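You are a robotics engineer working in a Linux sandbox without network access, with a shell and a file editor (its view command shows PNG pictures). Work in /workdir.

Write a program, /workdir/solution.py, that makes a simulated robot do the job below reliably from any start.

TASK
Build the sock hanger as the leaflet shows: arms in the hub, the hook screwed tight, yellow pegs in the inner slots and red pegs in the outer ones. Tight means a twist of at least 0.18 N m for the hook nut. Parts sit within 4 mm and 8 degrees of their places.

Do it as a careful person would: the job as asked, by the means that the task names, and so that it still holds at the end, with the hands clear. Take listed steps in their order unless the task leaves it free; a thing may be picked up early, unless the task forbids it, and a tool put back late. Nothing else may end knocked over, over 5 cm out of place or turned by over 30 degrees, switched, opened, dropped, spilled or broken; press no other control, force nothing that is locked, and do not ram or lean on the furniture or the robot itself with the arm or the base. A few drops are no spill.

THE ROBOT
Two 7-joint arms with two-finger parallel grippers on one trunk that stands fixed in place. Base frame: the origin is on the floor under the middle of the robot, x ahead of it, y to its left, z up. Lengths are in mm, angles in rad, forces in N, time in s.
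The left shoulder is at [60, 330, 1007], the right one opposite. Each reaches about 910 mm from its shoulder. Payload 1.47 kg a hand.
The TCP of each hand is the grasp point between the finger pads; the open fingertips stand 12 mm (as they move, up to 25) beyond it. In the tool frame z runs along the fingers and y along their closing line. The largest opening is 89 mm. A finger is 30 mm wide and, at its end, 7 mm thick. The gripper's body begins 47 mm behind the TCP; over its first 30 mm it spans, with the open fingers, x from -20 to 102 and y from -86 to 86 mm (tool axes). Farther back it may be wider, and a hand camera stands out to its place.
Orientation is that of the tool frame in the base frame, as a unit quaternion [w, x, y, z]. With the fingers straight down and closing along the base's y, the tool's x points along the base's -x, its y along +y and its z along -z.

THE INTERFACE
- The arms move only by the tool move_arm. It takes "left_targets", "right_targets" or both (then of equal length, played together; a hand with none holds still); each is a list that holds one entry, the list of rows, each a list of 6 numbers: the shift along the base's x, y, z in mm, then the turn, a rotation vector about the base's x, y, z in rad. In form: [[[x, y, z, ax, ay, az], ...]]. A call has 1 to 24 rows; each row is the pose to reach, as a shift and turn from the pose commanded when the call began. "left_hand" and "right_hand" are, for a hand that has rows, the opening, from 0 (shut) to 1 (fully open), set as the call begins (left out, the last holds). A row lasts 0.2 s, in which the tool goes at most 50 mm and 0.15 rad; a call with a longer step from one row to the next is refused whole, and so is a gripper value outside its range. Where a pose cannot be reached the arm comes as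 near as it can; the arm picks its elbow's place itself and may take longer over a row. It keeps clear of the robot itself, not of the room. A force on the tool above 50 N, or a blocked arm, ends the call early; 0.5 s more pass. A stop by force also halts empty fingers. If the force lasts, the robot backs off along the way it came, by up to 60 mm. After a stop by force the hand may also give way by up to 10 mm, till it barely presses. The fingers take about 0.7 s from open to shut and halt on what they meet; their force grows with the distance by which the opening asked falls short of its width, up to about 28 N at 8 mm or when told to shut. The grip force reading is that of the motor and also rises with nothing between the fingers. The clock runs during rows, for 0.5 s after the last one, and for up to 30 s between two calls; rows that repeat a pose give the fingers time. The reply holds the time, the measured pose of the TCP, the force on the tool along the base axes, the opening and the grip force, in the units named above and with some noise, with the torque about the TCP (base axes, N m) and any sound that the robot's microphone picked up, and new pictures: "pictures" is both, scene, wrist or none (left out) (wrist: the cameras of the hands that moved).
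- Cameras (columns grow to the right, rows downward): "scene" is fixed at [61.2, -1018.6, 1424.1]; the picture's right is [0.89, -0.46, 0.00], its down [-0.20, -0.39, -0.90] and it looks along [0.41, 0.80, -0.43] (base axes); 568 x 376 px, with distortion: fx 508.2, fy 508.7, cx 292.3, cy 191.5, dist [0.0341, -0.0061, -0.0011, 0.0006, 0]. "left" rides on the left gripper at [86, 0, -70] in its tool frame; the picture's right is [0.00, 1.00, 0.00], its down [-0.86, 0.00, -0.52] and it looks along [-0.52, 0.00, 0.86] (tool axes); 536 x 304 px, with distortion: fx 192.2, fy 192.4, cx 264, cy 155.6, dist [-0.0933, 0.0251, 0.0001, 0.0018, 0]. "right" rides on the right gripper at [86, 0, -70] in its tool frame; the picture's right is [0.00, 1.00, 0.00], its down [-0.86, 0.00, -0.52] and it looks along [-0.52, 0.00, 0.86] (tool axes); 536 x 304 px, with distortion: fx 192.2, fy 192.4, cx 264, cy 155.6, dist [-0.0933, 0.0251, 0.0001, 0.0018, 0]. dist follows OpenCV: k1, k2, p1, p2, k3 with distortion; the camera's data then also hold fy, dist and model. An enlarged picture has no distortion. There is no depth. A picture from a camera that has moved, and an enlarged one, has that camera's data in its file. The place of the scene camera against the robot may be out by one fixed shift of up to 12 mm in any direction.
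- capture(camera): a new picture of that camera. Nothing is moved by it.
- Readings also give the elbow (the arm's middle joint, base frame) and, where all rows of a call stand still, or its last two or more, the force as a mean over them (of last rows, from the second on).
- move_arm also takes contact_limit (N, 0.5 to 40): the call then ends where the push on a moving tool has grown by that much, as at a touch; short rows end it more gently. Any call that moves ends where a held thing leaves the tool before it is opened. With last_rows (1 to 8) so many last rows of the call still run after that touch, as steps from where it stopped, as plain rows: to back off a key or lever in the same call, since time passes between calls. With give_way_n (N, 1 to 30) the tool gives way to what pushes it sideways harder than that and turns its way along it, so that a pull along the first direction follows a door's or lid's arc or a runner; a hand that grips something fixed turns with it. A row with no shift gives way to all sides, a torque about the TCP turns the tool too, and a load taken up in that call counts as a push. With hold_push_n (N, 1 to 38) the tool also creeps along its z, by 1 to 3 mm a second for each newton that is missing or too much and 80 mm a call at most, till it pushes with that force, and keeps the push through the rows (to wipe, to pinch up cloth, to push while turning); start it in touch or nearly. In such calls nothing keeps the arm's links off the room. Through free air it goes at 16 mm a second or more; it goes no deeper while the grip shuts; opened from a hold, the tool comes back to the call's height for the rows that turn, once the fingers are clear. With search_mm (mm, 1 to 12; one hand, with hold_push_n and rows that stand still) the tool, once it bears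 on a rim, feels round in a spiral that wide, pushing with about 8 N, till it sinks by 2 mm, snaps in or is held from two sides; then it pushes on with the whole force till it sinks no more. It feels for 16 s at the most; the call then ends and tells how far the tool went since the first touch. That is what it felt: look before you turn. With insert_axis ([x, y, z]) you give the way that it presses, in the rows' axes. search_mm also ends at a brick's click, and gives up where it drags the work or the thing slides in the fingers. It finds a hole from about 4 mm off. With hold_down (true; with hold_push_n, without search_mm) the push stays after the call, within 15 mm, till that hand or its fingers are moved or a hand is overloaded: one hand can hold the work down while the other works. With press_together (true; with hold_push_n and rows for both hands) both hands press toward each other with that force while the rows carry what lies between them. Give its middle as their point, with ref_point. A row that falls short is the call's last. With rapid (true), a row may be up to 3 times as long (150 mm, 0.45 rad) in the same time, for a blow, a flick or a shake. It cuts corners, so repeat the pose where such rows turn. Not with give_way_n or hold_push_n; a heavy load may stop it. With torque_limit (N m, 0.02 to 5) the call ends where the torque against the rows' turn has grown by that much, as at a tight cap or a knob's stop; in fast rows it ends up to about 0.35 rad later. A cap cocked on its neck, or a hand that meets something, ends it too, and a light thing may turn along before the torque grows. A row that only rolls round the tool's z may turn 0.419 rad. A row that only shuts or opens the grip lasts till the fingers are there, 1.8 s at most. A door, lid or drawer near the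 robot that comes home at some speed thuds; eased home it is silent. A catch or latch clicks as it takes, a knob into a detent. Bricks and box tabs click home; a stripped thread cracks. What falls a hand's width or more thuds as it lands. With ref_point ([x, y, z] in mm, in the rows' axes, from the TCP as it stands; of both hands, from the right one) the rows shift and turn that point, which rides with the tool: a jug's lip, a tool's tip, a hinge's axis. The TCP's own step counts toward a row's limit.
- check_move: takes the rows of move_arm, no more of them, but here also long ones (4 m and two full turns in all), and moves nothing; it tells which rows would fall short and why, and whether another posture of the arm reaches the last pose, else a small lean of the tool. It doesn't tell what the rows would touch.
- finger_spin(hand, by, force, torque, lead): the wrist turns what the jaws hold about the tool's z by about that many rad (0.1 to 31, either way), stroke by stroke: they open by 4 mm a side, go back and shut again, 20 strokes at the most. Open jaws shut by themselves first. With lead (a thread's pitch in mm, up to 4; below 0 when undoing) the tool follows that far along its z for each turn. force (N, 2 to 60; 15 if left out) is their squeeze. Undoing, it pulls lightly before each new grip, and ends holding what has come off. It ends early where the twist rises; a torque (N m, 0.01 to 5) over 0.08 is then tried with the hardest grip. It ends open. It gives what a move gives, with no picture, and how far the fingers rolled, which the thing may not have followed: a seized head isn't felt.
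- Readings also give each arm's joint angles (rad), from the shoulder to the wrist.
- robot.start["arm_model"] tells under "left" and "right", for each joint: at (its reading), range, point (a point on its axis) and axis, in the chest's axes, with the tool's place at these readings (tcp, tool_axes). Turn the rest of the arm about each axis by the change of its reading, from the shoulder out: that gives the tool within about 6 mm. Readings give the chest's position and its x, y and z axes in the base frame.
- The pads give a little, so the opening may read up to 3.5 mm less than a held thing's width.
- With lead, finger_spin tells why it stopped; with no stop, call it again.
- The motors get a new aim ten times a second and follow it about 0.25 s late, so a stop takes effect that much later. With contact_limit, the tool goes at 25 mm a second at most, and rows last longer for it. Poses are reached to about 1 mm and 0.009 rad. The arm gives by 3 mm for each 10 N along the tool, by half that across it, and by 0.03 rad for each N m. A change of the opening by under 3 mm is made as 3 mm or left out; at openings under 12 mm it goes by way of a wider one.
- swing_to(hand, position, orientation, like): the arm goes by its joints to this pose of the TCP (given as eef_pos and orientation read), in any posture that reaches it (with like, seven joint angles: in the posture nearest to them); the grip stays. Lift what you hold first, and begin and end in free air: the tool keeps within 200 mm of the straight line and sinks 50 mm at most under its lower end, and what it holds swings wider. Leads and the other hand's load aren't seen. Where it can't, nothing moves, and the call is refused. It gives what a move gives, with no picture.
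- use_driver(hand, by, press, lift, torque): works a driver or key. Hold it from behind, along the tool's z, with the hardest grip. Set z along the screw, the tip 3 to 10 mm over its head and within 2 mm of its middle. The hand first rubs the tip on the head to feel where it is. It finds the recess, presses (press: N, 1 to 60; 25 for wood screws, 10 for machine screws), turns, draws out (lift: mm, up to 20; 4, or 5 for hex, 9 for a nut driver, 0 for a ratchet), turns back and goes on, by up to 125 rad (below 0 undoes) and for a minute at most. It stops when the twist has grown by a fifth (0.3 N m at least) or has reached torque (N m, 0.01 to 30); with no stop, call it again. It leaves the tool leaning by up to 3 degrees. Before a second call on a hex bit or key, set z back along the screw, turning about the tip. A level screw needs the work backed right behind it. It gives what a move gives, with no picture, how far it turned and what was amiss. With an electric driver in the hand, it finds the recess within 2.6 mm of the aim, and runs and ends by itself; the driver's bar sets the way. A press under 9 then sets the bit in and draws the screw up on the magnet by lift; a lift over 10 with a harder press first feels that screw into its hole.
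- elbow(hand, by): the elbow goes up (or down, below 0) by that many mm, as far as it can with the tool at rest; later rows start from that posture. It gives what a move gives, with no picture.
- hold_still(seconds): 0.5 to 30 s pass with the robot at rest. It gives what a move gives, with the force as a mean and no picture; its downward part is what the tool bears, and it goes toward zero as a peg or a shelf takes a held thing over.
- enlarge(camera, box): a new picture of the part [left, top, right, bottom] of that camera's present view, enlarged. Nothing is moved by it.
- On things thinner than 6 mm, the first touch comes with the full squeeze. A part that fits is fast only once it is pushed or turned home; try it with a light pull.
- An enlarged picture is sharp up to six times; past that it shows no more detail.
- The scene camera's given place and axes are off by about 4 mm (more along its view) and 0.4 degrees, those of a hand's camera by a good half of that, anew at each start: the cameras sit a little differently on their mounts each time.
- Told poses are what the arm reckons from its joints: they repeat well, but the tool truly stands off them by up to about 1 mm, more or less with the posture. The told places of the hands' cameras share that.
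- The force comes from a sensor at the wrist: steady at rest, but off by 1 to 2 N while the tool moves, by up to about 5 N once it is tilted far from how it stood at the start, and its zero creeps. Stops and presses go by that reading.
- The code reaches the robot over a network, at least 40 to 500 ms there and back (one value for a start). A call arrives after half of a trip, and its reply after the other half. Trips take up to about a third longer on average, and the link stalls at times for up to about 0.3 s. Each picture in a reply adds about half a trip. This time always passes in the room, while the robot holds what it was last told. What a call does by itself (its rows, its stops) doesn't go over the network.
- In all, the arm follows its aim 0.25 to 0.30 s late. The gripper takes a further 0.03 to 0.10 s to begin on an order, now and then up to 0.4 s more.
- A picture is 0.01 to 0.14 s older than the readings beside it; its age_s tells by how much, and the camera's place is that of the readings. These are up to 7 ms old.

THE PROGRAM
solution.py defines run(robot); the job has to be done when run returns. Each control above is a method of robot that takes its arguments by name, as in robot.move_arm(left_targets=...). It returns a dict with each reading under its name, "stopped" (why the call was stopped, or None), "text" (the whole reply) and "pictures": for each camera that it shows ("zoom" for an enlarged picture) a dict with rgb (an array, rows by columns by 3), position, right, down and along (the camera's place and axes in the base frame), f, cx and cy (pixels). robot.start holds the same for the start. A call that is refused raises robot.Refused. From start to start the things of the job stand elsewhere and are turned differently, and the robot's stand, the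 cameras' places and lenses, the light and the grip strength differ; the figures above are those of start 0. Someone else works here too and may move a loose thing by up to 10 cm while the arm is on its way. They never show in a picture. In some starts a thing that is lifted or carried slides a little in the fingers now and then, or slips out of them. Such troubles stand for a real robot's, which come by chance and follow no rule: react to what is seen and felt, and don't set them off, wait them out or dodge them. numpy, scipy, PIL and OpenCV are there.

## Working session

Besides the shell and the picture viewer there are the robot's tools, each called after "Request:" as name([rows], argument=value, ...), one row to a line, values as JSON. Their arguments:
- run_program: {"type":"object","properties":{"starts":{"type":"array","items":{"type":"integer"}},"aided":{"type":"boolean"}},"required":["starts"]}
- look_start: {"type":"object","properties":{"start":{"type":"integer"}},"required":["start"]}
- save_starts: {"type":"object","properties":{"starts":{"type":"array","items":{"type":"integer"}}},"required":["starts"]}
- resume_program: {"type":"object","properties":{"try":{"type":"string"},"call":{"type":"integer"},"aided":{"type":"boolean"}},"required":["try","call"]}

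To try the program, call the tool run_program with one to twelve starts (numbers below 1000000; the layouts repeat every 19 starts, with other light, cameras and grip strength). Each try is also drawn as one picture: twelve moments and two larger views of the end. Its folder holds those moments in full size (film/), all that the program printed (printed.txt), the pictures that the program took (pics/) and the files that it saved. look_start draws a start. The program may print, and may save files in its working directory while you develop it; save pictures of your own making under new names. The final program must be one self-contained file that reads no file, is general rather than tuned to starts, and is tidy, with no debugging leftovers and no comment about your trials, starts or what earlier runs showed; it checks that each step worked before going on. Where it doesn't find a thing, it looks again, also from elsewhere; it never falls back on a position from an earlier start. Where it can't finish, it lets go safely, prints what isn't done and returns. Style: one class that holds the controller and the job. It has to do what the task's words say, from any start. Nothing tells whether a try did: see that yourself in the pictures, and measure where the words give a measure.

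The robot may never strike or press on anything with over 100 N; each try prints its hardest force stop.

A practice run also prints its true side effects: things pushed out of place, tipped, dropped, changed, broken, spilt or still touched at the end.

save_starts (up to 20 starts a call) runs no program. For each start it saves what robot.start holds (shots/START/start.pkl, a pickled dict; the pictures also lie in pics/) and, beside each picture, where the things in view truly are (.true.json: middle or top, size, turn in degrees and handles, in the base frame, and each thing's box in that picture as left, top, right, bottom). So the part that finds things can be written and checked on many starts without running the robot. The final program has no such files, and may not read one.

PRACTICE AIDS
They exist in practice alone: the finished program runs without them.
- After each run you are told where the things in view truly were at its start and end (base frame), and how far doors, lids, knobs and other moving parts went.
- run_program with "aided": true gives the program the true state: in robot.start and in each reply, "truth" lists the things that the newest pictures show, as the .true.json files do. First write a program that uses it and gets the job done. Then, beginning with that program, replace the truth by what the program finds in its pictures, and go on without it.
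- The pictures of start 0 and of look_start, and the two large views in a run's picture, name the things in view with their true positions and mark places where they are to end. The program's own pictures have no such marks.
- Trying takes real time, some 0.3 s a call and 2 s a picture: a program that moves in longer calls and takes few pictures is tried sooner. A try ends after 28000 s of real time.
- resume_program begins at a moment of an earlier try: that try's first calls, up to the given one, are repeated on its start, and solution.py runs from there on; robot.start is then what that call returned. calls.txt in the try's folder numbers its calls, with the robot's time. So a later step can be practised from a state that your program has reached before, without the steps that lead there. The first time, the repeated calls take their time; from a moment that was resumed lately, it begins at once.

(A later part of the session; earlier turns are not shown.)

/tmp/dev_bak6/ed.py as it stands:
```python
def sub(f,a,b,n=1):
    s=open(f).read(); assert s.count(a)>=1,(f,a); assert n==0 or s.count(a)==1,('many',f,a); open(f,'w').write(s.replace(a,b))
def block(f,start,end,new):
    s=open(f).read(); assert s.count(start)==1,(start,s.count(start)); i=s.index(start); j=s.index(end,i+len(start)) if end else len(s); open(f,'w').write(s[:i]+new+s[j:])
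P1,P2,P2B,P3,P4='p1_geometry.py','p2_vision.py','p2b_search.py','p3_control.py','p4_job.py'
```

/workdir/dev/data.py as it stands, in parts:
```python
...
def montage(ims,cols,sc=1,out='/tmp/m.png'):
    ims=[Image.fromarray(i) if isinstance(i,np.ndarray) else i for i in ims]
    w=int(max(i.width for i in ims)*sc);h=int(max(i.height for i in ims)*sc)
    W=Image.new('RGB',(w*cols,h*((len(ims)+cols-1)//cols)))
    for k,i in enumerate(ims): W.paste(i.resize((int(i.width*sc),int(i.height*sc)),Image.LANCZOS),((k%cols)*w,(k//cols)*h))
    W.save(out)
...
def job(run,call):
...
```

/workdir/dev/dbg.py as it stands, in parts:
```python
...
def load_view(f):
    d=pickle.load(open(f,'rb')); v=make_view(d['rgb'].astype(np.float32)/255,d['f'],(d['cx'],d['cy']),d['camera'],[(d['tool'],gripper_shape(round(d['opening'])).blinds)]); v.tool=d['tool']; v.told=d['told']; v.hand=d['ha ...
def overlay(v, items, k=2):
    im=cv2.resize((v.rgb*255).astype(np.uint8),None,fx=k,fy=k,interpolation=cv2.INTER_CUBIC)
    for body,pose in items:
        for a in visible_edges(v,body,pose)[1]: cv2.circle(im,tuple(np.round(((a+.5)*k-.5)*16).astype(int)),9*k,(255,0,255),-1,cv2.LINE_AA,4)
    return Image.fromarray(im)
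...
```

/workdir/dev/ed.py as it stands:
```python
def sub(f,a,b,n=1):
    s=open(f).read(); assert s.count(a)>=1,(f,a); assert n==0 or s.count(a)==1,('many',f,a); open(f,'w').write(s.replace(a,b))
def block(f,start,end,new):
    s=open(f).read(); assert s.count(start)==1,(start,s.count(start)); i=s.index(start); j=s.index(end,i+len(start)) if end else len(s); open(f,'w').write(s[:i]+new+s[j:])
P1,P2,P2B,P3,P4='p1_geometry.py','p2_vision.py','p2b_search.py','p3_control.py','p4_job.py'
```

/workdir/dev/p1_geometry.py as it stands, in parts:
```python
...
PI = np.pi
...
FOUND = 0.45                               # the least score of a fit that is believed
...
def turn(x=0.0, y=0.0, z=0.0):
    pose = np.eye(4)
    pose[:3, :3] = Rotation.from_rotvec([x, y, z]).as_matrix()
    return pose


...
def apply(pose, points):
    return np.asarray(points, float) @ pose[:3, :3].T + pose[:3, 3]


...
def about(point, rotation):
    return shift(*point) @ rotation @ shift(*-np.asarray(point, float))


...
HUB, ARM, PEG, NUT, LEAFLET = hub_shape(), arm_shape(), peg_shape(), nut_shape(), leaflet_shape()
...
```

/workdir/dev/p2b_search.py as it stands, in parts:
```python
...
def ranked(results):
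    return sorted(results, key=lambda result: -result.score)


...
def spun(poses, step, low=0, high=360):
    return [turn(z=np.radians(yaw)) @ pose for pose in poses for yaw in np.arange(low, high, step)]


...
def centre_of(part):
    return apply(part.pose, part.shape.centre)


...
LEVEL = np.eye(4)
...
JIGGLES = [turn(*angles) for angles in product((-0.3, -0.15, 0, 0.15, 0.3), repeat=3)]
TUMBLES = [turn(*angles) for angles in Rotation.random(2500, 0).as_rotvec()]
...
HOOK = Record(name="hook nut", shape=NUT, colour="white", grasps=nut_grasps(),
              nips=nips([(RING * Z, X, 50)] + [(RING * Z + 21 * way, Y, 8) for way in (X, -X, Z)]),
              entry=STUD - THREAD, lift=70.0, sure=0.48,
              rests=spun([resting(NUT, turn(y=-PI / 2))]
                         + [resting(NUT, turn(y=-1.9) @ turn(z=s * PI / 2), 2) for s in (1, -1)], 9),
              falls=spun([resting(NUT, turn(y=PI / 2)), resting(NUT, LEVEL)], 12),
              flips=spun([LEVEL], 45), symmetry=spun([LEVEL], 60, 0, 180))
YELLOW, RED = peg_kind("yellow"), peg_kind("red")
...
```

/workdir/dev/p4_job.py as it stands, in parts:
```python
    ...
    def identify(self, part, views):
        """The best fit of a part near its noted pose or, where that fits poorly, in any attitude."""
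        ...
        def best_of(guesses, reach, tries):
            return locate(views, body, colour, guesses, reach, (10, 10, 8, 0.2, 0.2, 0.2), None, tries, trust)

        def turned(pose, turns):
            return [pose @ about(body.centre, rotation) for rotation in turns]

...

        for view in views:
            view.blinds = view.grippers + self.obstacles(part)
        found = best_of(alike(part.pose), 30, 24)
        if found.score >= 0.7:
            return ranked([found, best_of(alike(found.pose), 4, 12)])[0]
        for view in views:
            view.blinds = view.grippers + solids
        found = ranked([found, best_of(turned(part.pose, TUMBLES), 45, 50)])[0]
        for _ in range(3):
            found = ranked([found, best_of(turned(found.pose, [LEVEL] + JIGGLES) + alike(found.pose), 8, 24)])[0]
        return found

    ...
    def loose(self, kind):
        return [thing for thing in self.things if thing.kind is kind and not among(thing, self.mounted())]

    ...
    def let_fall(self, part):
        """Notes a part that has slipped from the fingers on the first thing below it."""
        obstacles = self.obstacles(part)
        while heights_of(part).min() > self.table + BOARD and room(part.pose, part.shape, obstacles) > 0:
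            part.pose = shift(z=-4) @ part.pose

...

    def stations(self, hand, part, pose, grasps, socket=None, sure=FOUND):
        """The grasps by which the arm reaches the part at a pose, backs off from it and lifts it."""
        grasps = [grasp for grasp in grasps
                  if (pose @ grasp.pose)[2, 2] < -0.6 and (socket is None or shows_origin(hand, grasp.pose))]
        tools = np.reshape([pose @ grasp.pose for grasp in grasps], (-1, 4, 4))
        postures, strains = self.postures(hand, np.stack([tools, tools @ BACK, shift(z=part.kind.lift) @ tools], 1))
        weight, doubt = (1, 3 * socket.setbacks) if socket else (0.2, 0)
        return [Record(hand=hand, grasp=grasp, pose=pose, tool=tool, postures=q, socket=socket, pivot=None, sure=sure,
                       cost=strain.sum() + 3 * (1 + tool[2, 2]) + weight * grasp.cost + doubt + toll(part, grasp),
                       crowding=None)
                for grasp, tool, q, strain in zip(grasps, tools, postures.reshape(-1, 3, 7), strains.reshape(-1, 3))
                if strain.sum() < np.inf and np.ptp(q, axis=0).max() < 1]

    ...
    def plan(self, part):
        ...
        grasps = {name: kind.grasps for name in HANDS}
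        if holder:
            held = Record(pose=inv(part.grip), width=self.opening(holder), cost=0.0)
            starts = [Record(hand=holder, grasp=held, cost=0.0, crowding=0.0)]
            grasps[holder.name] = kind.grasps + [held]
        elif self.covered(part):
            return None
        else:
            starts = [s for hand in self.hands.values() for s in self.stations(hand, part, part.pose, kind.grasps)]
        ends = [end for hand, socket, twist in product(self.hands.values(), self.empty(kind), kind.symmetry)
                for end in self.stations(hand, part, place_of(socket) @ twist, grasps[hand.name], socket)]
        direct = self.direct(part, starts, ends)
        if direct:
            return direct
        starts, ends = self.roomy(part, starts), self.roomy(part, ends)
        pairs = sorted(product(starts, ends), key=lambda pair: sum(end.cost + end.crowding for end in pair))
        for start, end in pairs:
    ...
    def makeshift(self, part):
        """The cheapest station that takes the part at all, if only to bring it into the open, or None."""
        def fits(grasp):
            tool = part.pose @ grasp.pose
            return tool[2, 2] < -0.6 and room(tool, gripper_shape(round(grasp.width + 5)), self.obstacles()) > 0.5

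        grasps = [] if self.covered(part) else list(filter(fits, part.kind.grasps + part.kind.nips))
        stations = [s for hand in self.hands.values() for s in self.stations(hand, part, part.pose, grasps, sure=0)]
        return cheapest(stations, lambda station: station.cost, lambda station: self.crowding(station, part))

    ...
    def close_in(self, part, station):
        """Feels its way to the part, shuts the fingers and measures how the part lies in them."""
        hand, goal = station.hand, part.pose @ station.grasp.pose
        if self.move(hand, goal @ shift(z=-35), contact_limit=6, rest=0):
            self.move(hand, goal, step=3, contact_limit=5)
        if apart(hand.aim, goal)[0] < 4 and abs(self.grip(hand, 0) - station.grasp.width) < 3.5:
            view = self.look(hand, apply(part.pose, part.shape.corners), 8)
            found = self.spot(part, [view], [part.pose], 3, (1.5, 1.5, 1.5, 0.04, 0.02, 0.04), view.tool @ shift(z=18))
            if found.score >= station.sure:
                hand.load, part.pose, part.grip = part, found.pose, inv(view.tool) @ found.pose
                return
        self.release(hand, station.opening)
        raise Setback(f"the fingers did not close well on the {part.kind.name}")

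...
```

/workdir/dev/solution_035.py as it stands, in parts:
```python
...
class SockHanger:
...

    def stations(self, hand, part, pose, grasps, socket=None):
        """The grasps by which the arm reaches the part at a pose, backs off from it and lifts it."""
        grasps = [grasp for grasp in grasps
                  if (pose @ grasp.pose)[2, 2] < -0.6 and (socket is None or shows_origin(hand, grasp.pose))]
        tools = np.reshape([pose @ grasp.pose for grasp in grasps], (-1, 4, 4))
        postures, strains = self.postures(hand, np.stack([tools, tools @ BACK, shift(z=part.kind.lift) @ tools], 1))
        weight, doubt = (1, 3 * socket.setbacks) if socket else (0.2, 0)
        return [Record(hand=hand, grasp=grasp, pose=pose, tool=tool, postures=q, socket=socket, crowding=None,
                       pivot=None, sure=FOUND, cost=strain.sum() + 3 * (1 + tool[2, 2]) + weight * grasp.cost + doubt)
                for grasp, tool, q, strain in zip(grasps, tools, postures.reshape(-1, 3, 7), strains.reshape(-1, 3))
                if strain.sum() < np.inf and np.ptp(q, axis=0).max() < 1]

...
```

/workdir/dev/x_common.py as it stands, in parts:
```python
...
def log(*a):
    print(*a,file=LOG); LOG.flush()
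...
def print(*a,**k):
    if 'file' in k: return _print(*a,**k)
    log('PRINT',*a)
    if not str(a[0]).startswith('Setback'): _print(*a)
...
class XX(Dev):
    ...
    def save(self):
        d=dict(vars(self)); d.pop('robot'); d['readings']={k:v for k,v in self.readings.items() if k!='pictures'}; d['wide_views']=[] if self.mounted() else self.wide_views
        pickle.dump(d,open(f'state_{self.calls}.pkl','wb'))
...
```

View /tmp/m.png

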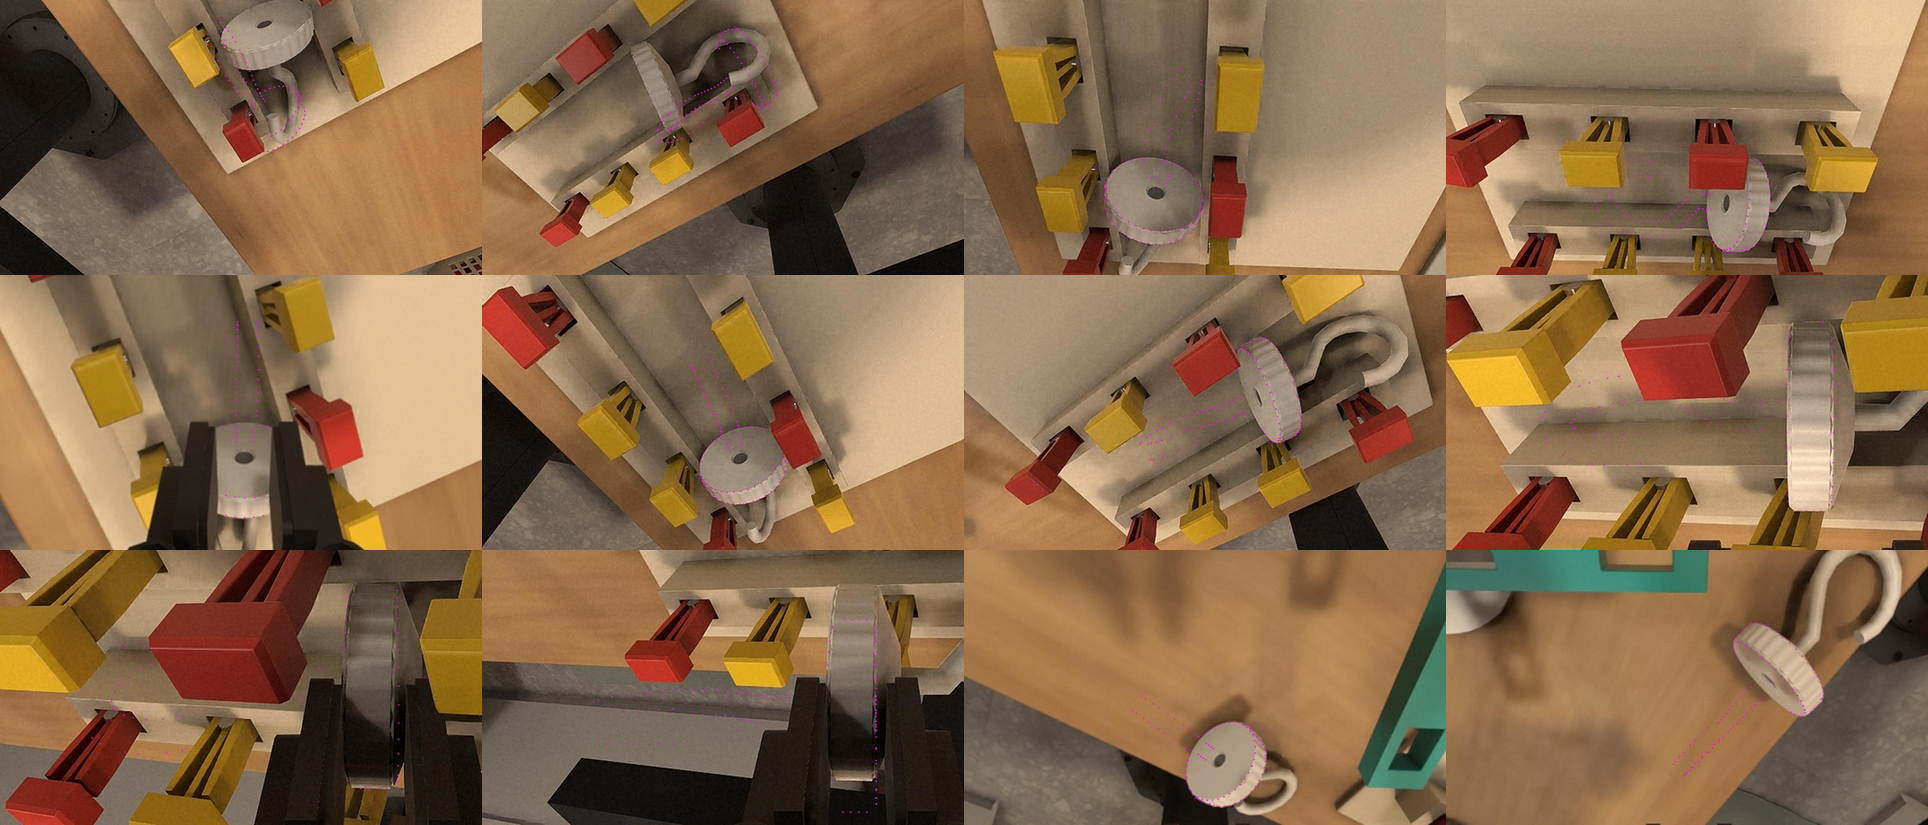

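```bash
cd /workdir/dev; cat > /tmp/e.py <<'E'
from ed import *
sub(P2B,'flips=spun([LEVEL], 45), symmetry','flips=spun([LEVEL, about(6 * Z, turn(x=PI))], 30), symmetry')
sub(P4,'best_of(turned(part.pose, TUMBLES), 45, 50)','best_of(turned(part.pose, TUMBLES), 62, 50)')
sub(P4,'''        for _ in range(3):
            found = ranked([found, best_of(turned(found.pose, [LEVEL] + JIGGLES)''','''        for _ in range(3):
            found = ranked([found, best_of(turned(found.pose, [LEVEL] + JIGGLES)''')
sub(P4,'grasps, sure=0)]','grasps)]')
sub(P4,'socket=None, sure=FOUND):','socket=None):')
sub(P4,'pivot=None, sure=sure,','pivot=None, sure=FOUND,')
sub(P4,'if found.score >= station.sure:','if found.score > station.sure or (hand_free and len(part.fumbles) > 1):')
E
cat > /tmp/t.py <<'E'
from data import *
import re
cases=[]
for run in sys.argv[1:]:
    L=open(f'/workdir/runs/{run}/log.txt').read().split('\n')
    for i,l in enumerate(L):
        if 'INJECTED DROP hook' in l:
            c=next(int(x.split()[2]) for x in L[i:] if x.startswith('STOCK'))
            k=next(k for k in range(i,len(L)) if 'loc inspect' in L[k]); v=eval(re.findall(r'v(\[.*?\])',L[k])[0])
            old=max(float(re.findall(r's=([\d.]+)',x)[0]) for x in L[k:k+6] if f'v{v}' in x)
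            cases.append((run,c,v,old))
ims=[]
for run,c,v,old in cases:
    j=job(run,c); nut=j.loose(HOOK)[0]; j.let_fall(nut)
    vs=[load_view(f'/workdir/runs/{run}/v{n:03d}.pkl') for n in v]
    for w in vs: w.grippers=getattr(w,'grippers',w.blinds[:2])
    t=time.time(); f=j.identify(nut,vs); print(run,c,v,'old',old,'new',round(f.score,2),apply(f.pose,NUT.centre).round(),centre_of(nut).round(),round(time.time()-t),flush=True)
    ims+=[overlay(w,[(NUT,f.pose)]) for w in vs]
montage(ims,4,.42,'/tmp/m%s.png'%sys.argv[1][-1])
E
sed -i '$d' /tmp/e.py; PYTHONPATH=. python /tmp/e.py; export OMP_NUM_THREADS=1 OPENBLAS_NUM_THREADS=1; PYTHONPATH=.:$PYTHONPATH python /tmp/t.py 037_start201 037_start205 & PYTHONPATH=.:$PYTHONPATH python /tmp/t.py 037_start207 037_start209; wait; python -c "
from PIL import Image
a,b=Image.open('/tmp/m1.png'),Image.open('/tmp/m7.png'); W=Image.new('RGB',(a.width,a.height+b.height)); W.paste(a,(0,0)); W.paste(b,(0,a.height)); W.save('/tmp/m.png')"
```

```text
037_start201 292 [99, 100] old 0.73 new 0.73 [ 407. -231.  776.] [ 419. -233.  827.] 24
037_start207 223 [76, 77] old 0.32 new 0.33 [524.  19. 849.] [573.  25. 842.] 28
037_start201 328 [108, 109] old 0.49 new 0.49 [ 376. -256.  775.] [ 441. -260.  845.] 24
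037_start207 298 [98, 99] old 0.42 new 0.42 [517.  13. 799.] [524.  26. 848.] 26
037_start207 366 [118, 119] old 0.47 new 0.47 [499. -63. 774.] [492. -75. 843.] 25
037_start205 228 [76, 77] old 0.52 new 0.52 [ 435. -139.  804.] [464. -98. 825.] 32
037_start205 361 [104, 105] old 0.46 new 0.72 [399. -69. 797.] [ 404. -100.  862.] 26
037_start209 270 [84, 85] old 0.45 new 0.44 [ 488. -154.  783.] [ 515. -197.  843.] 31
```

View /tmp/m.png

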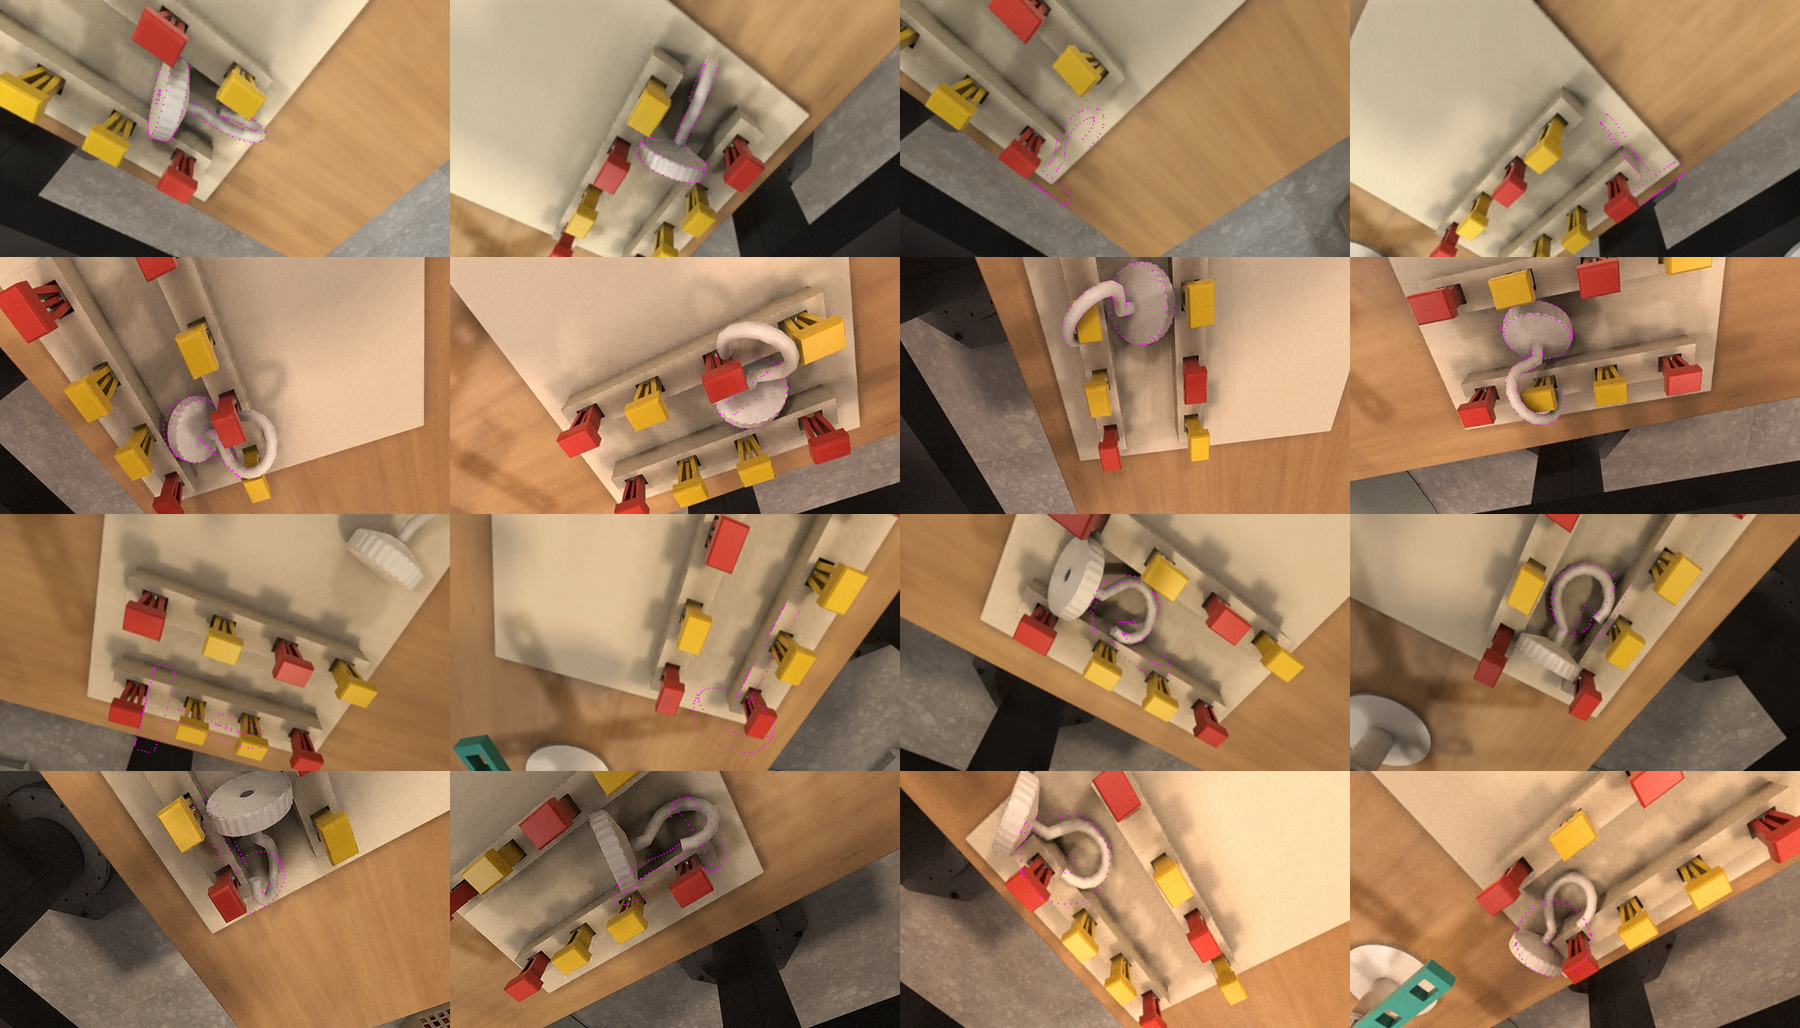

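```bash
cd /workdir; cat mk.sh; wc -l dev/p*.py; cat dev/p4_job.py | head -420
```

```text
#!/bin/bash
# mk.sh final | dev [statefile [mode]]
cd /workdir; P="dev/p1_geometry.py dev/p2_vision.py dev/p2b_search.py dev/p3_control.py dev/p4_job.py"
if [ "$1" = final ]; then cat $P dev/p5_run.py > solution.py
else cat $P dev/dbg.py dev/x_common.py > solution.py
  if [ -n "$2" ]; then echo "RESUME='/workdir/runs/$2'; RESUME_MODE=${3:-1}" >> solution.py; fi
fi
python -c "import ast;ast.parse(open('solution.py').read())"
   330 dev/p1_geometry.py
   124 dev/p2_vision.py
   361 dev/p2b_search.py
   285 dev/p3_control.py
   851 dev/p4_job.py
     4 dev/p5_run.py
  1955 total
    def views_of(self, hands, point, radius, angles, count):
        """Up to count views of a point from (yaw, lean, reach) angles, by the first of the hands that can take any."""
        for hand in hands:
            outwards, views = heading(point - hand.points[0]), []
            self.park(self.hands[OTHER[hand.name]])
            for yaw, lean, reach in angles:
                goal = self.viewpoint(hand, point, upright(outwards + yaw, lean), reach)
                if len(views) < count and self.travel(hand, goal, optional=True):
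                    views.append(self.look(hand, point[None], radius))
            if views:
                return views
        raise Setback("there is no place to look from")

    def hands_near(self, point):
        """Both hands, first the one that is nearer to the point or free."""
        return sorted(self.hands.values(), key=lambda hand: norm(point - hand.points[0]) + 400 * bool(hand.load))

    def spot(self, thing, views, guesses, reach, spread, pivot=None, tries=3):
        """Fits a thing to views in which all other things may hide parts of it."""
        for view in views:
            view.blinds = view.grippers + self.obstacles(thing)
        return locate(views, thing.shape, thing.kind.colour, guesses, reach, spread, pivot, tries)

    def identify(self, part, views):
        """The best fit of a part near its noted pose or, where that fits poorly, in any attitude."""
        body, colour = part.shape, part.kind.colour
        racked = [peg for peg in self.loose(YELLOW) + self.loose(RED) if stands(PEG, peg.pose)]
        solids = [(thing.pose, thing.shape) for thing in [self.hub] + self.mounted() + racked if thing is not part]

        def trust(found):
            """Enough of the part has to show, in its colour, neither under the table nor within another thing."""
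            shown = min(1, found.count / len(body.edges) / 0.6)
            share = ramp(coloured(views, body, found.pose, colour), 0, 0.5)
            over_table = ramp(apply(found.pose, body.corners)[:, 2].min() - self.table, -14, -4)
            return shown * share * over_table * ramp(gap(apply(found.pose, body.core), solids), -4, 0)

        def best_of(guesses, reach, tries):
            return locate(views, body, colour, guesses, reach, (10, 10, 8, 0.2, 0.2, 0.2), None, tries, trust)

        def turned(pose, turns):
            return [pose @ about(body.centre, rotation) for rotation in turns]

        def alike(pose):
            return [guess for flip in part.kind.flips for guess in turned(pose @ flip, WOBBLES)]

        for view in views:
            view.blinds = view.grippers + self.obstacles(part)
        found = best_of(alike(part.pose), 30, 24)
        if found.score >= 0.7:
            return ranked([found, best_of(alike(found.pose), 4, 12)])[0]
        for view in views:
            view.blinds = view.grippers + solids
        found = ranked([found, best_of(turned(part.pose, TUMBLES), 62, 50)])[0]
        for _ in range(3):
            found = ranked([found, best_of(turned(found.pose, [LEVEL] + JIGGLES) + alike(found.pose), 8, 24)])[0]
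        return found

    def inspect(self, part):
        """Looks closely at a part from two sides, notes its pose or forgets it, and tells whether it is there."""
        centre = centre_of(part)
        angles = [(0.8, -0.15, 190), (-0.8, -0.15, 190), (0, 0.7, 210), (1.6, -0.1, 190), (-1.6, -0.1, 190),
                  (0.7, 0.7, 230), (-0.7, 0.7, 230), (0, 0.3, 260), (0, 0.75, 280), (0, 0.8, 350)]
        angles = np.add(angles, (wrap(0.27 * (part.setbacks + len(self.misses)), 0.9), 0, 0))
        found = self.identify(part, self.views_of(self.hands_near(centre), centre, part.shape.radius + 20, angles, 2))
        standing = stands(part.shape, found.pose)
        there = found.score > (FOUND if standing else part.kind.sure)
        if there:
            part.pose = found.pose
            self.forget([other for other in self.loose(part.kind) if other is not part
                         and gap(apply(other.pose, other.shape.core), [(part.pose, part.shape)]) < -1])
        else:
            self.misses.append((part.kind, centre))
            self.forget([part])
        if not (there and standing):
            self.forget([part.rack])
        part.rack = None
        return there

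    def check_load(self, hand):
        """Measures how the part lies in the fingers, and tells whether it has stayed as it was."""
        part = hand.load
        if self.opening(hand) < 2:
            raise Setback(f"the {part.kind.name} has slipped out of the fingers")
        view = self.look(hand, apply(hand.aim @ part.grip, part.shape.corners), 10)
        pivot = view.tool @ shift(z=18)
        before = view.tool @ part.grip
        found = self.spot(part, [view], [before], 3, (1.5, 0.4, 1.5, 0.01, 0.02, 0.01), pivot)
        if found.score < 0.62:
            slips = [pivot @ shift(z=z) @ turn(y=pitch) @ inv(pivot) @ before
                     for z in (-3, 0, 3, 6) for pitch in np.arange(-0.6, 0.61, 0.06)]
            slid = self.spot(part, [view], slips, 12, (3, 0.6, 3, 0.02, 0.1, 0.02), pivot, 6)
            found = slid if slid.score * min(1, 1.4 * slid.count / (found.count + 1)) > found.score + 0.06 else found
        if part.kind is ARMS and shows_origin(hand, inv(part.grip)):    # only its head tells an arm's top side
            flipped = self.spot(part, [view], [found.pose @ UPSIDE_DOWN], 3, (1.5, 0.6, 1.5, 0.02, 0.03, 0.02), pivot)
            found = flipped if flipped.score > found.score + 0.05 else found
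        if found.score < 0.3:
            self.put_down(hand)
            raise Setback(f"the {part.kind.name} was not seen in the fingers")
        part.pose, part.grip = found.pose, inv(view.tool) @ found.pose
        return strayed(part.shape, before, found.pose) < 4

    # ------------------------------------------------------------ the hanger and the table

    def mounted(self):
        return [socket.part for socket in self.sockets if socket.part]

    def loose(self, kind):
        return [thing for thing in self.things if thing.kind is kind and not among(thing, self.mounted())]

    def empty(self, kind):
        return [socket for socket in self.sockets if socket.kind is kind and not socket.part]

    def missing(self, kind):
        return COUNTS[kind.name] - sum(thing.kind is kind for thing in self.things)

    def forget(self, parts):
        self.things = [thing for thing in self.things if not among(thing, parts)]

    def note_hanger(self, pose):
        """Notes a new place of the hub on the table, and with it of all that is mounted on it."""
        pose = shift(*pose[:2, 3], self.table + HUB_HEIGHT) @ turn(z=heading(pose[:3, 0]))
        for part in self.mounted():
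            part.pose = pose @ inv(self.hub.pose) @ part.pose
        self.hub.pose = pose

    def level_arms(self):
        """Notes the arms as the nut holds them: level in their seats, each turned within its play."""
        for socket in self.sockets[:len(SEATS)]:
            seat = place_of(socket)
            socket.part.pose = seat @ about((8, 0, 0), turn(z=heading((inv(seat) @ socket.part.pose)[:3, 0])))

    def find_hanger(self, views, far=False):
        """Fits the hub with its arms to views, near its noted place or also far from it. Tells whether it is found."""
        members = [self.hub] + [part for part in self.mounted() if part.kind is ARMS]
        body = joined([(inv(self.hub.pose) @ thing.pose, thing.shape) for thing in members])
        for view in views:
            view.blinds = view.grippers + self.obstacles(*members)
        offsets, steps, reach = ((0, -80, 80), 11, 45) if far else ((0,), 4, 12)
        guesses = [shift(x, y) @ self.hub.pose @ turn(z=0.07 * k)
                   for x, y in product(offsets, repeat=2) for k in sorted(range(-steps, steps + 1), key=abs)]
        found = locate(views, body, None, guesses, reach, (4, 4, 0.7, 0.002, 0.002, 0.06))
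        if found.score > FOUND:
            self.note_hanger(found.pose)
        return found.score > FOUND

    def view_hanger(self, count=1):
        """Views of the whole hanger from above, if it stands about where it is thought to; else none."""
        centre = apply(self.hub.pose, (0, 0, -20))
        angles = [(0.6, 0, 330), (-0.6, 0, 330), (0, 0.3, 330), (0, 0.7, 340), (0.6, 0.7, 340), (0, 0.85, 400)]
        views = self.views_of(self.hands_near(centre), centre, 135, angles, count)
        return views if self.find_hanger(views) or (self.find_hanger(views, True) and self.find_hanger(views)) else []

    def audit(self, views):
        """Corrects the notes on arms and pegs from views of the hanger; a doubtful part is looked at closely."""
        for socket in self.sockets:
            kind, pose = socket.kind, place_of(socket)
            if kind is HOOK or (kind is ARMS and self.stud.part):
                continue
            near = [part for part in self.loose(kind) if not self.holder(part) and part.pose[2, 3] > pose[2, 3] - 20
                    and norm((part.pose - pose)[:2, 3]) < 30]
            part = socket.part or (near + [new_part(kind, pose)])[0]
            found = self.spot(part, views, [pose], 2, (1, 1, 4 if kind is ARMS else 2, 0.02, 0.03, 0.05), pose, 1)
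            if found.score > kind.sure and coloured(views, kind.shape, found.pose, kind.colour) > 0.3:
                if socket.part is None or not self.sits(found.pose, socket):
                    self.things += [] if among(part, self.things) else [part]
                    part.pose, socket.part = found.pose, part if self.sits(found.pose, socket) else None
            elif socket.part and not (self.inspect(part) and self.sits(part.pose, socket)):
                socket.part = None

    def calibrate(self, hand):
        """Views of the hub from many sides give the camera's true place on the hand, and the table's height."""
        angles = [(0, 0.27, 230), (1.5, -0.15, 190), (1.5, 0.6, 190), (0, -0.2, 170), (-1.5, 0.6, 190),
                  (-1.5, -0.15, 190), (0, 0.7, 190), (0.8, 0.7, 240), (-0.8, 0.7, 240), (0, 0.9, 280)]
        views = self.views_of([hand], apply(self.hub.pose, (0, 0, -25)), 68, angles, 6)
        second = self.hands[OTHER[hand.name]].calibrated
        first = self.spot(self.hub, views[:1], [self.hub.pose], 20, (8, 8, 2, 0.005, 0.005, 0.1))
        spread = (1, 1, 0.5, 0.002, 0.002, 0.01) if second else (5, 5, 3, 0.002, 0.002, 0.1)
        found = fit(HUB, self.hub.pose if second else first.pose, views, (18, 14, 10, 7, 5, 3, 2, 2), spread,
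                    trim=(2, 2, 2, 0.005, 0.005, 0.005))
        if found.score < 0.6:
            raise Setback("the hub is not where it was seen")
        hand.trim, hand.calibrated = inv(views[0].told) @ views[0].camera, True
        if not second:
            self.table = found.pose[2, 3] - HUB_HEIGHT
            self.note_hanger(found.pose)

    def scan(self):
        """Enlarged views of the table strip by strip, and wide views of its middle, from other places each time."""
        aside, lean = ((0, 0.27), (55, 0.45), (-55, 0.1))[self.scans % 3]
        self.scans += 1
        close, wide = [], []
        for hand, strips in ((self.right, (-410, -270, -130)), (self.left, (0, 150, 300, 450, 600))):
            self.park(self.hands[OTHER[hand.name]])
            for y in np.add(strips, aside):
                height, yaw = self.table + 20, np.copysign(PI / 2, y - hand.points[0, 1])
                if self.travel(hand, self.viewpoint(hand, (530, y, height), upright(yaw, lean), 480), optional=True):
                    close.append(self.look(hand, box(200, 860, y - 170, y + 170, height, height), 0))
                    if -200 < y < 370:
                        wide.append(self.look(hand))
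        if not wide:
            raise Setback("the hands find no place to look over the table from")
        return close, wide

    def survey(self):
        """Looks over the whole table for the leaflet, the hanger and the parts that are still to be mounted."""
        views, wide = self.scan()
        self.wide_views = self.wide_views[:5] + wide
        leaflet = find_leaflet(wide, self.table)
        if leaflet.score > 0.5:
            self.leaflet.pose = leaflet.pose
        if self.leaflet.pose is None:
            raise Setback("the leaflet is not found")
        if self.hub.pose is None or not self.view_hanger():
            for view in views:
                view.blinds = view.grippers + [(self.leaflet.pose, LEAFLET)]
            for lead in search(views, HUB, HUBS.colour, HUBS.rests, self.table)[:4]:
                before = lead.pose if self.hub.pose is None else self.hub.pose
                self.note_hanger(min((lead.pose @ quarter for quarter in spun([LEVEL], 90)),
                                     key=lambda pose: apart(pose, before)[1]))
                if self.view_hanger():
                    break
            else:
                raise Setback("the hub is not found")
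        for hand in self.hands.values():
            if not hand.calibrated:
                self.calibrate(hand)
        held = [hand.load for hand in self.hands.values()]
        kinds = [kind for kind in (ARMS, YELLOW, RED, HOOK) if self.missing(kind)]
        self.forget([part for kind in kinds for part in self.loose(kind) if not among(part, held)])
        standing = [(thing.pose, thing.shape) for thing in [self.leaflet, self.hub] + self.mounted()]
        for view in views:
            view.camera, view.blinds = view.told @ view.hand.trim, view.grippers + standing
        for kind in kinds:
            self.note_parts(kind, views)
        self.surveyed = True

    def racks(self):
        return [thing for thing in self.things if thing.shape is RACK]

    def strays(self, kind, views):
        """Where the views show something in a kind's colour that is not noted."""
        known = [(thing.pose, thing.shape) for thing in self.things if thing.kind is kind or thing is self.leaflet]
        return [] if kind is HOOK else blobs(views, kind.colour, known, self.table)

    def note_parts(self, kind, views):
        """Notes the likeliest sightings as the missing parts of a kind. What else is seen at first is doubted later."""
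        def merit(lead):
            doubts = sum(other is kind and norm(lead.centre - centre) < 35 for other, centre in self.misses)
            doubts += gap(apply(lead.pose, kind.shape.skin), self.obstacles(*self.racks())) < -2.5
            return lead.score * 0.6 ** doubts * (1.3 if stands(kind.shape, lead.pose) else 1)

        leads = search(views, kind.shape, kind.colour, kind.rests + kind.falls * self.surveyed, self.table)
        if self.surveyed:
            lying = turn(x=PI / 2) @ shift(*-kind.shape.centre)
            leads += [Record(pose=shift(*at) @ lying, centre=at, score=0.25) for at in self.strays(kind, views)]
        while leads and self.missing(kind) > 0:
            part = new_part(kind, leads.pop(np.argmax([merit(lead) for lead in leads])).pose)
            self.things.append(part)
            if stands(kind.shape, part.pose) and all(apart(rack.pose, part.pose)[0] > 20 for rack in self.racks()):
                part.rack = Record(kind=None, shape=RACK, pose=part.pose)
                self.things.append(part.rack)
        if not self.surveyed:
            self.misses += [(kind, centre) for centre in self.strays(kind, views)]

    def let_fall(self, part):
        """Notes a part that has slipped from the fingers on the first thing below it."""
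        obstacles = self.obstacles(part)
        while heights_of(part).min() > self.table + BOARD and room(part.pose, part.shape, obstacles) > 0:
            part.pose = shift(z=-4) @ part.pose

    # ------------------------------------------------------------ planning

    def stations(self, hand, part, pose, grasps, socket=None):
        """The grasps by which the arm reaches the part at a pose, backs off from it and lifts it."""
        grasps = [grasp for grasp in grasps
                  if (pose @ grasp.pose)[2, 2] < -0.6 and (socket is None or shows_origin(hand, grasp.pose))]
        tools = np.reshape([pose @ grasp.pose for grasp in grasps], (-1, 4, 4))
        postures, strains = self.postures(hand, np.stack([tools, tools @ BACK, shift(z=part.kind.lift) @ tools], 1))
        weight, doubt = (1, 3 * socket.setbacks) if socket else (0.2, 0)
        return [Record(hand=hand, grasp=grasp, pose=pose, tool=tool, postures=q, socket=socket, pivot=None, sure=FOUND,
                       cost=strain.sum() + 3 * (1 + tool[2, 2]) + weight * grasp.cost + doubt + toll(part, grasp),
                       crowding=None)
                for grasp, tool, q, strain in zip(grasps, tools, postures.reshape(-1, 3, 7), strains.reshape(-1, 3))
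                if strain.sum() < np.inf and np.ptp(q, axis=0).max() < 1]

    def crowding(self, station, part):
        """A cost for how little room a station leaves; picks the opening that leaves the most."""
        if station.crowding is None:
            obstacles, tool = self.obstacles(part), station.tool
            floor = np.clip(apply(station.pose, part.shape.corners)[:, 2].min(), self.table, self.table + BOARD)
            choices = []
            for slack in (20, 13, 8, 4.5):
                gripper = gripper_shape(round(station.grasp.width + slack))
                heights = apply(tool, gripper.skin)[:, 2] - floor
                over_floor = np.where(gripper.skin[:, 2] > -20, 3 * heights + 3, heights - 15).min()
                choices.append((min(room(tool, gripper, obstacles), over_floor, slack / 2), slack))
            least, slack = max(choices)
            station.opening = station.grasp.width + slack
            gripper = gripper_shape(round(station.opening))
            for step in (tool @ BACK, shift(z=part.kind.lift / 2) @ tool, shift(z=part.kind.lift) @ tool):
                least = min(least, room(step, gripper, obstacles))
            for posture in station.postures:
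                least = min(least, self.arm_gap(self.stance(station.hand, posture), obstacles) - 10)
            station.crowding = max(0, 8 - least) ** 2 / 8 if least > 0.8 else np.inf
        return station.crowding

    def direct(self, part, starts, ends):
        """The cheapest pair of stations that have the same hand and grasp, or None."""
        pairs = [(a, b) for a, b in product(starts, ends) if a.hand is b.hand and a.grasp is b.grasp]
        return cheapest(pairs, lambda pair: sum(end.cost for end in pair),
                        lambda pair: sum(self.crowding(end, part) for end in pair))

    def meeting(self, part, giver, taker):
        """Where in the air the part can pass from one hand's grasp to the other's, or None."""
        a, b = giver.grasp.pose, taker.grasp.pose
        shapes = [gripper_shape(round(side.grasp.width + 20)) for side in (giver, taker)]
        passes = [(a, b), (a @ shift(z=-25), b), (a, b @ shift(z=-25)), (a @ BACK, b), (a, b @ BACK)]
        if a[:3, 2] @ b[:3, 2] > 0.5 or any(room(p, shapes[0], [(q, shapes[1])]) < 9 for p, q in passes):
            return None
        across = unit(a[:3, 2] - b[:3, 2])
        down = a[:3, 2] + b[:3, 2] - 0.01 * (a[:3, 0] + a[:3, 1])
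        down = unit(down - across * (down @ across))
        local = frame((a[:3, 3] + b[:3, 3]) / 2, across, np.cross(down, across), down)
        options = list(product((-150, 0, 150), (170, 260), (0, 0.5, -0.5), (0, 0.6, -0.6, 1.2, -1.2)))
        poses = np.array([shift(self.hub.pose[0, 3], y, self.table + z) @ upright(yaw - giver.hand.side * PI / 2)
                          @ turn(x=roll) for y, z, yaw, roll in options]) @ inv(local)
        costs, sides = np.abs(options) @ (0.001, 0.004, 0.4, 0.4), []
        for side in (giver, taker):
            tools = poses @ side.grasp.pose
            postures, strains = self.postures(side.hand, np.stack([tools, tools @ BACK], 1))
            sides.append(postures.reshape(-1, 2, 7))
            costs += strains.reshape(-1, 2).sum(1) + np.where(np.ptp(sides[-1], axis=1).max(1) < 1, 0, np.inf)
        obstacles = self.obstacles(part)
        for k in np.argsort(costs)[:min(40, np.isfinite(costs).sum())]:
            stances = [[self.stance(side.hand, q, side.grasp.width + 20) for q in postures[k]]
                       for side, postures in zip((giver, taker), sides)]
            if (room(poses[k], part.shape, obstacles) > 22
                    and all(self.mutual_gap(p, q) > 22 for p, q in product(*stances))
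                    and all(self.free_room(stance, obstacles) > 22 for stance in stances[0] + stances[1])):
                return Record(pose=poses[k], hand=taker.hand, grasp=taker.grasp, opening=taker.grasp.width + 20,
                              pivot=poses[k] @ shift(*part.shape.centre), sure=0.6 * FOUND, cost=costs[k])
        return None

    def plan(self, part):
        """The cheapest way of a part into an empty socket: a first station, any hand-overs and a last station."""
        kind, holder = part.kind, self.holder(part)
        grasps = {name: kind.grasps for name in HANDS}
        if holder:
            held = Record(pose=inv(part.grip), width=self.opening(holder), cost=0.0)
            starts = [Record(hand=holder, grasp=held, cost=0.0, crowding=0.0)]
            grasps[holder.name] = kind.grasps + [held]
        elif self.covered(part):
            return None
        else:
            starts = [s for hand in self.hands.values() for s in self.stations(hand, part, part.pose, kind.grasps)]
        ends = [end for hand, socket, twist in product(self.hands.values(), self.empty(kind), kind.symmetry)
                for end in self.stations(hand, part, place_of(socket) @ twist, grasps[hand.name], socket)]
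        direct = self.direct(part, starts, ends)
        if direct:
            return direct
        starts, ends = self.roomy(part, starts), self.roomy(part, ends)
        pairs = sorted(product(starts, ends), key=lambda pair: sum(end.cost + end.crowding for end in pair))
        for start, end in pairs:
            meeting = start.hand is not end.hand and self.meeting(part, start, end)
            if meeting:
                return start, meeting, end
        for start, end in [pair for pair in pairs if pair[0].hand is pair[1].hand][:12]:
            for grasp in sorted(kind.grasps, key=lambda grasp: grasp.cost + toll(part, grasp)):
                middle = Record(hand=self.hands[OTHER[start.hand.name]], grasp=grasp)
                first = self.meeting(part, start, middle)
                second = first and self.meeting(part, middle, end)
                if second:
                    return start, first, second, end
        return None

    def covered(self, part):
        """Whether a part lies under the hanger so that, lifted, it would take the hanger along."""
        over = [(thing.pose, thing.shape) for thing in [self.hub] + self.mounted()]
        lifted = [shift(z=z) @ part.pose for z in np.linspace(20, part.kind.lift, 9)]
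        return (heights_of(part).max() < self.hub.pose[2, 3] - 10
                and any(room(pose, part.shape, over) < 1 for pose in lifted))

    def roomy(self, part, stations):
        """Of the stations with room enough, the cheapest for each hand and grasp."""
        chosen = {}
        for station in sorted(stations, key=lambda station: station.cost):
            key = station.hand.name, id(station.grasp)
            if key not in chosen and self.crowding(station, part) < np.inf:
                chosen[key] = station
        return list(chosen.values())

    def holder(self, part):
        return next((hand for hand in self.hands.values() if hand.load is part), None)

    def awkwardness(self, places):
        """For each place of the hub: how far the arms would have to stretch, and how near other things would be."""
        def stretch(points):
            reach = np.array([norm(points - hand.points[0, :2], axis=-1) for hand in self.hands.values()])
            return (np.maximum(reach - 650, 0) / 60) ** 2 + (np.maximum(300 - reach, 0) / 40) ** 2

        cost = 6 * stretch(places).min(0)
        for kind, radius in ((ARMS, 60), (YELLOW, ARM_SEAT + SLOTS["yellow"]), (RED, ARM_SEAT + SLOTS["red"])):
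            parts = np.reshape([centre_of(part)[:2] for part in self.loose(kind)], (-1, 2))
            orders = np.array(list(permutations(range(4), len(parts))), int)
            for yaw in (0, PI / 6, PI / 3):
                slots = np.array([apply(turn(z=yaw + k * PI / 2), radius * X)[:2] for k in range(4)])
                both = stretch(parts)[:, None, :, None] + stretch(places[:, None] + slots)[:, :, None]
                cost += both.min(0)[:, np.arange(len(parts)), orders].sum(2).min(1) / 3
        for kind, wanted in zip(STEPS, (140, 190, 190, 190)):
            for part in self.loose(kind):
                cost += (np.maximum(wanted - norm(places - centre_of(part)[:2], axis=1), 0) / 25) ** 2
        ahead = -apply(inv(self.leaflet.pose), np.c_[places, np.zeros(len(places))])[:, 0]
        return cost + (np.maximum(150 - ahead, 0) / 25) ** 2

    def bare(self, places):
        """Whether the first or the last survey saw the table's wood at these (x, y) places."""
        points = np.c_[places, np.full(len(places), self.table)]
        return (np.nan_to_num(bare_table(self.wide_views, points[None])[:, 0]).max(0) < 0.5).sum() <= 1

    def better_places(self):
```

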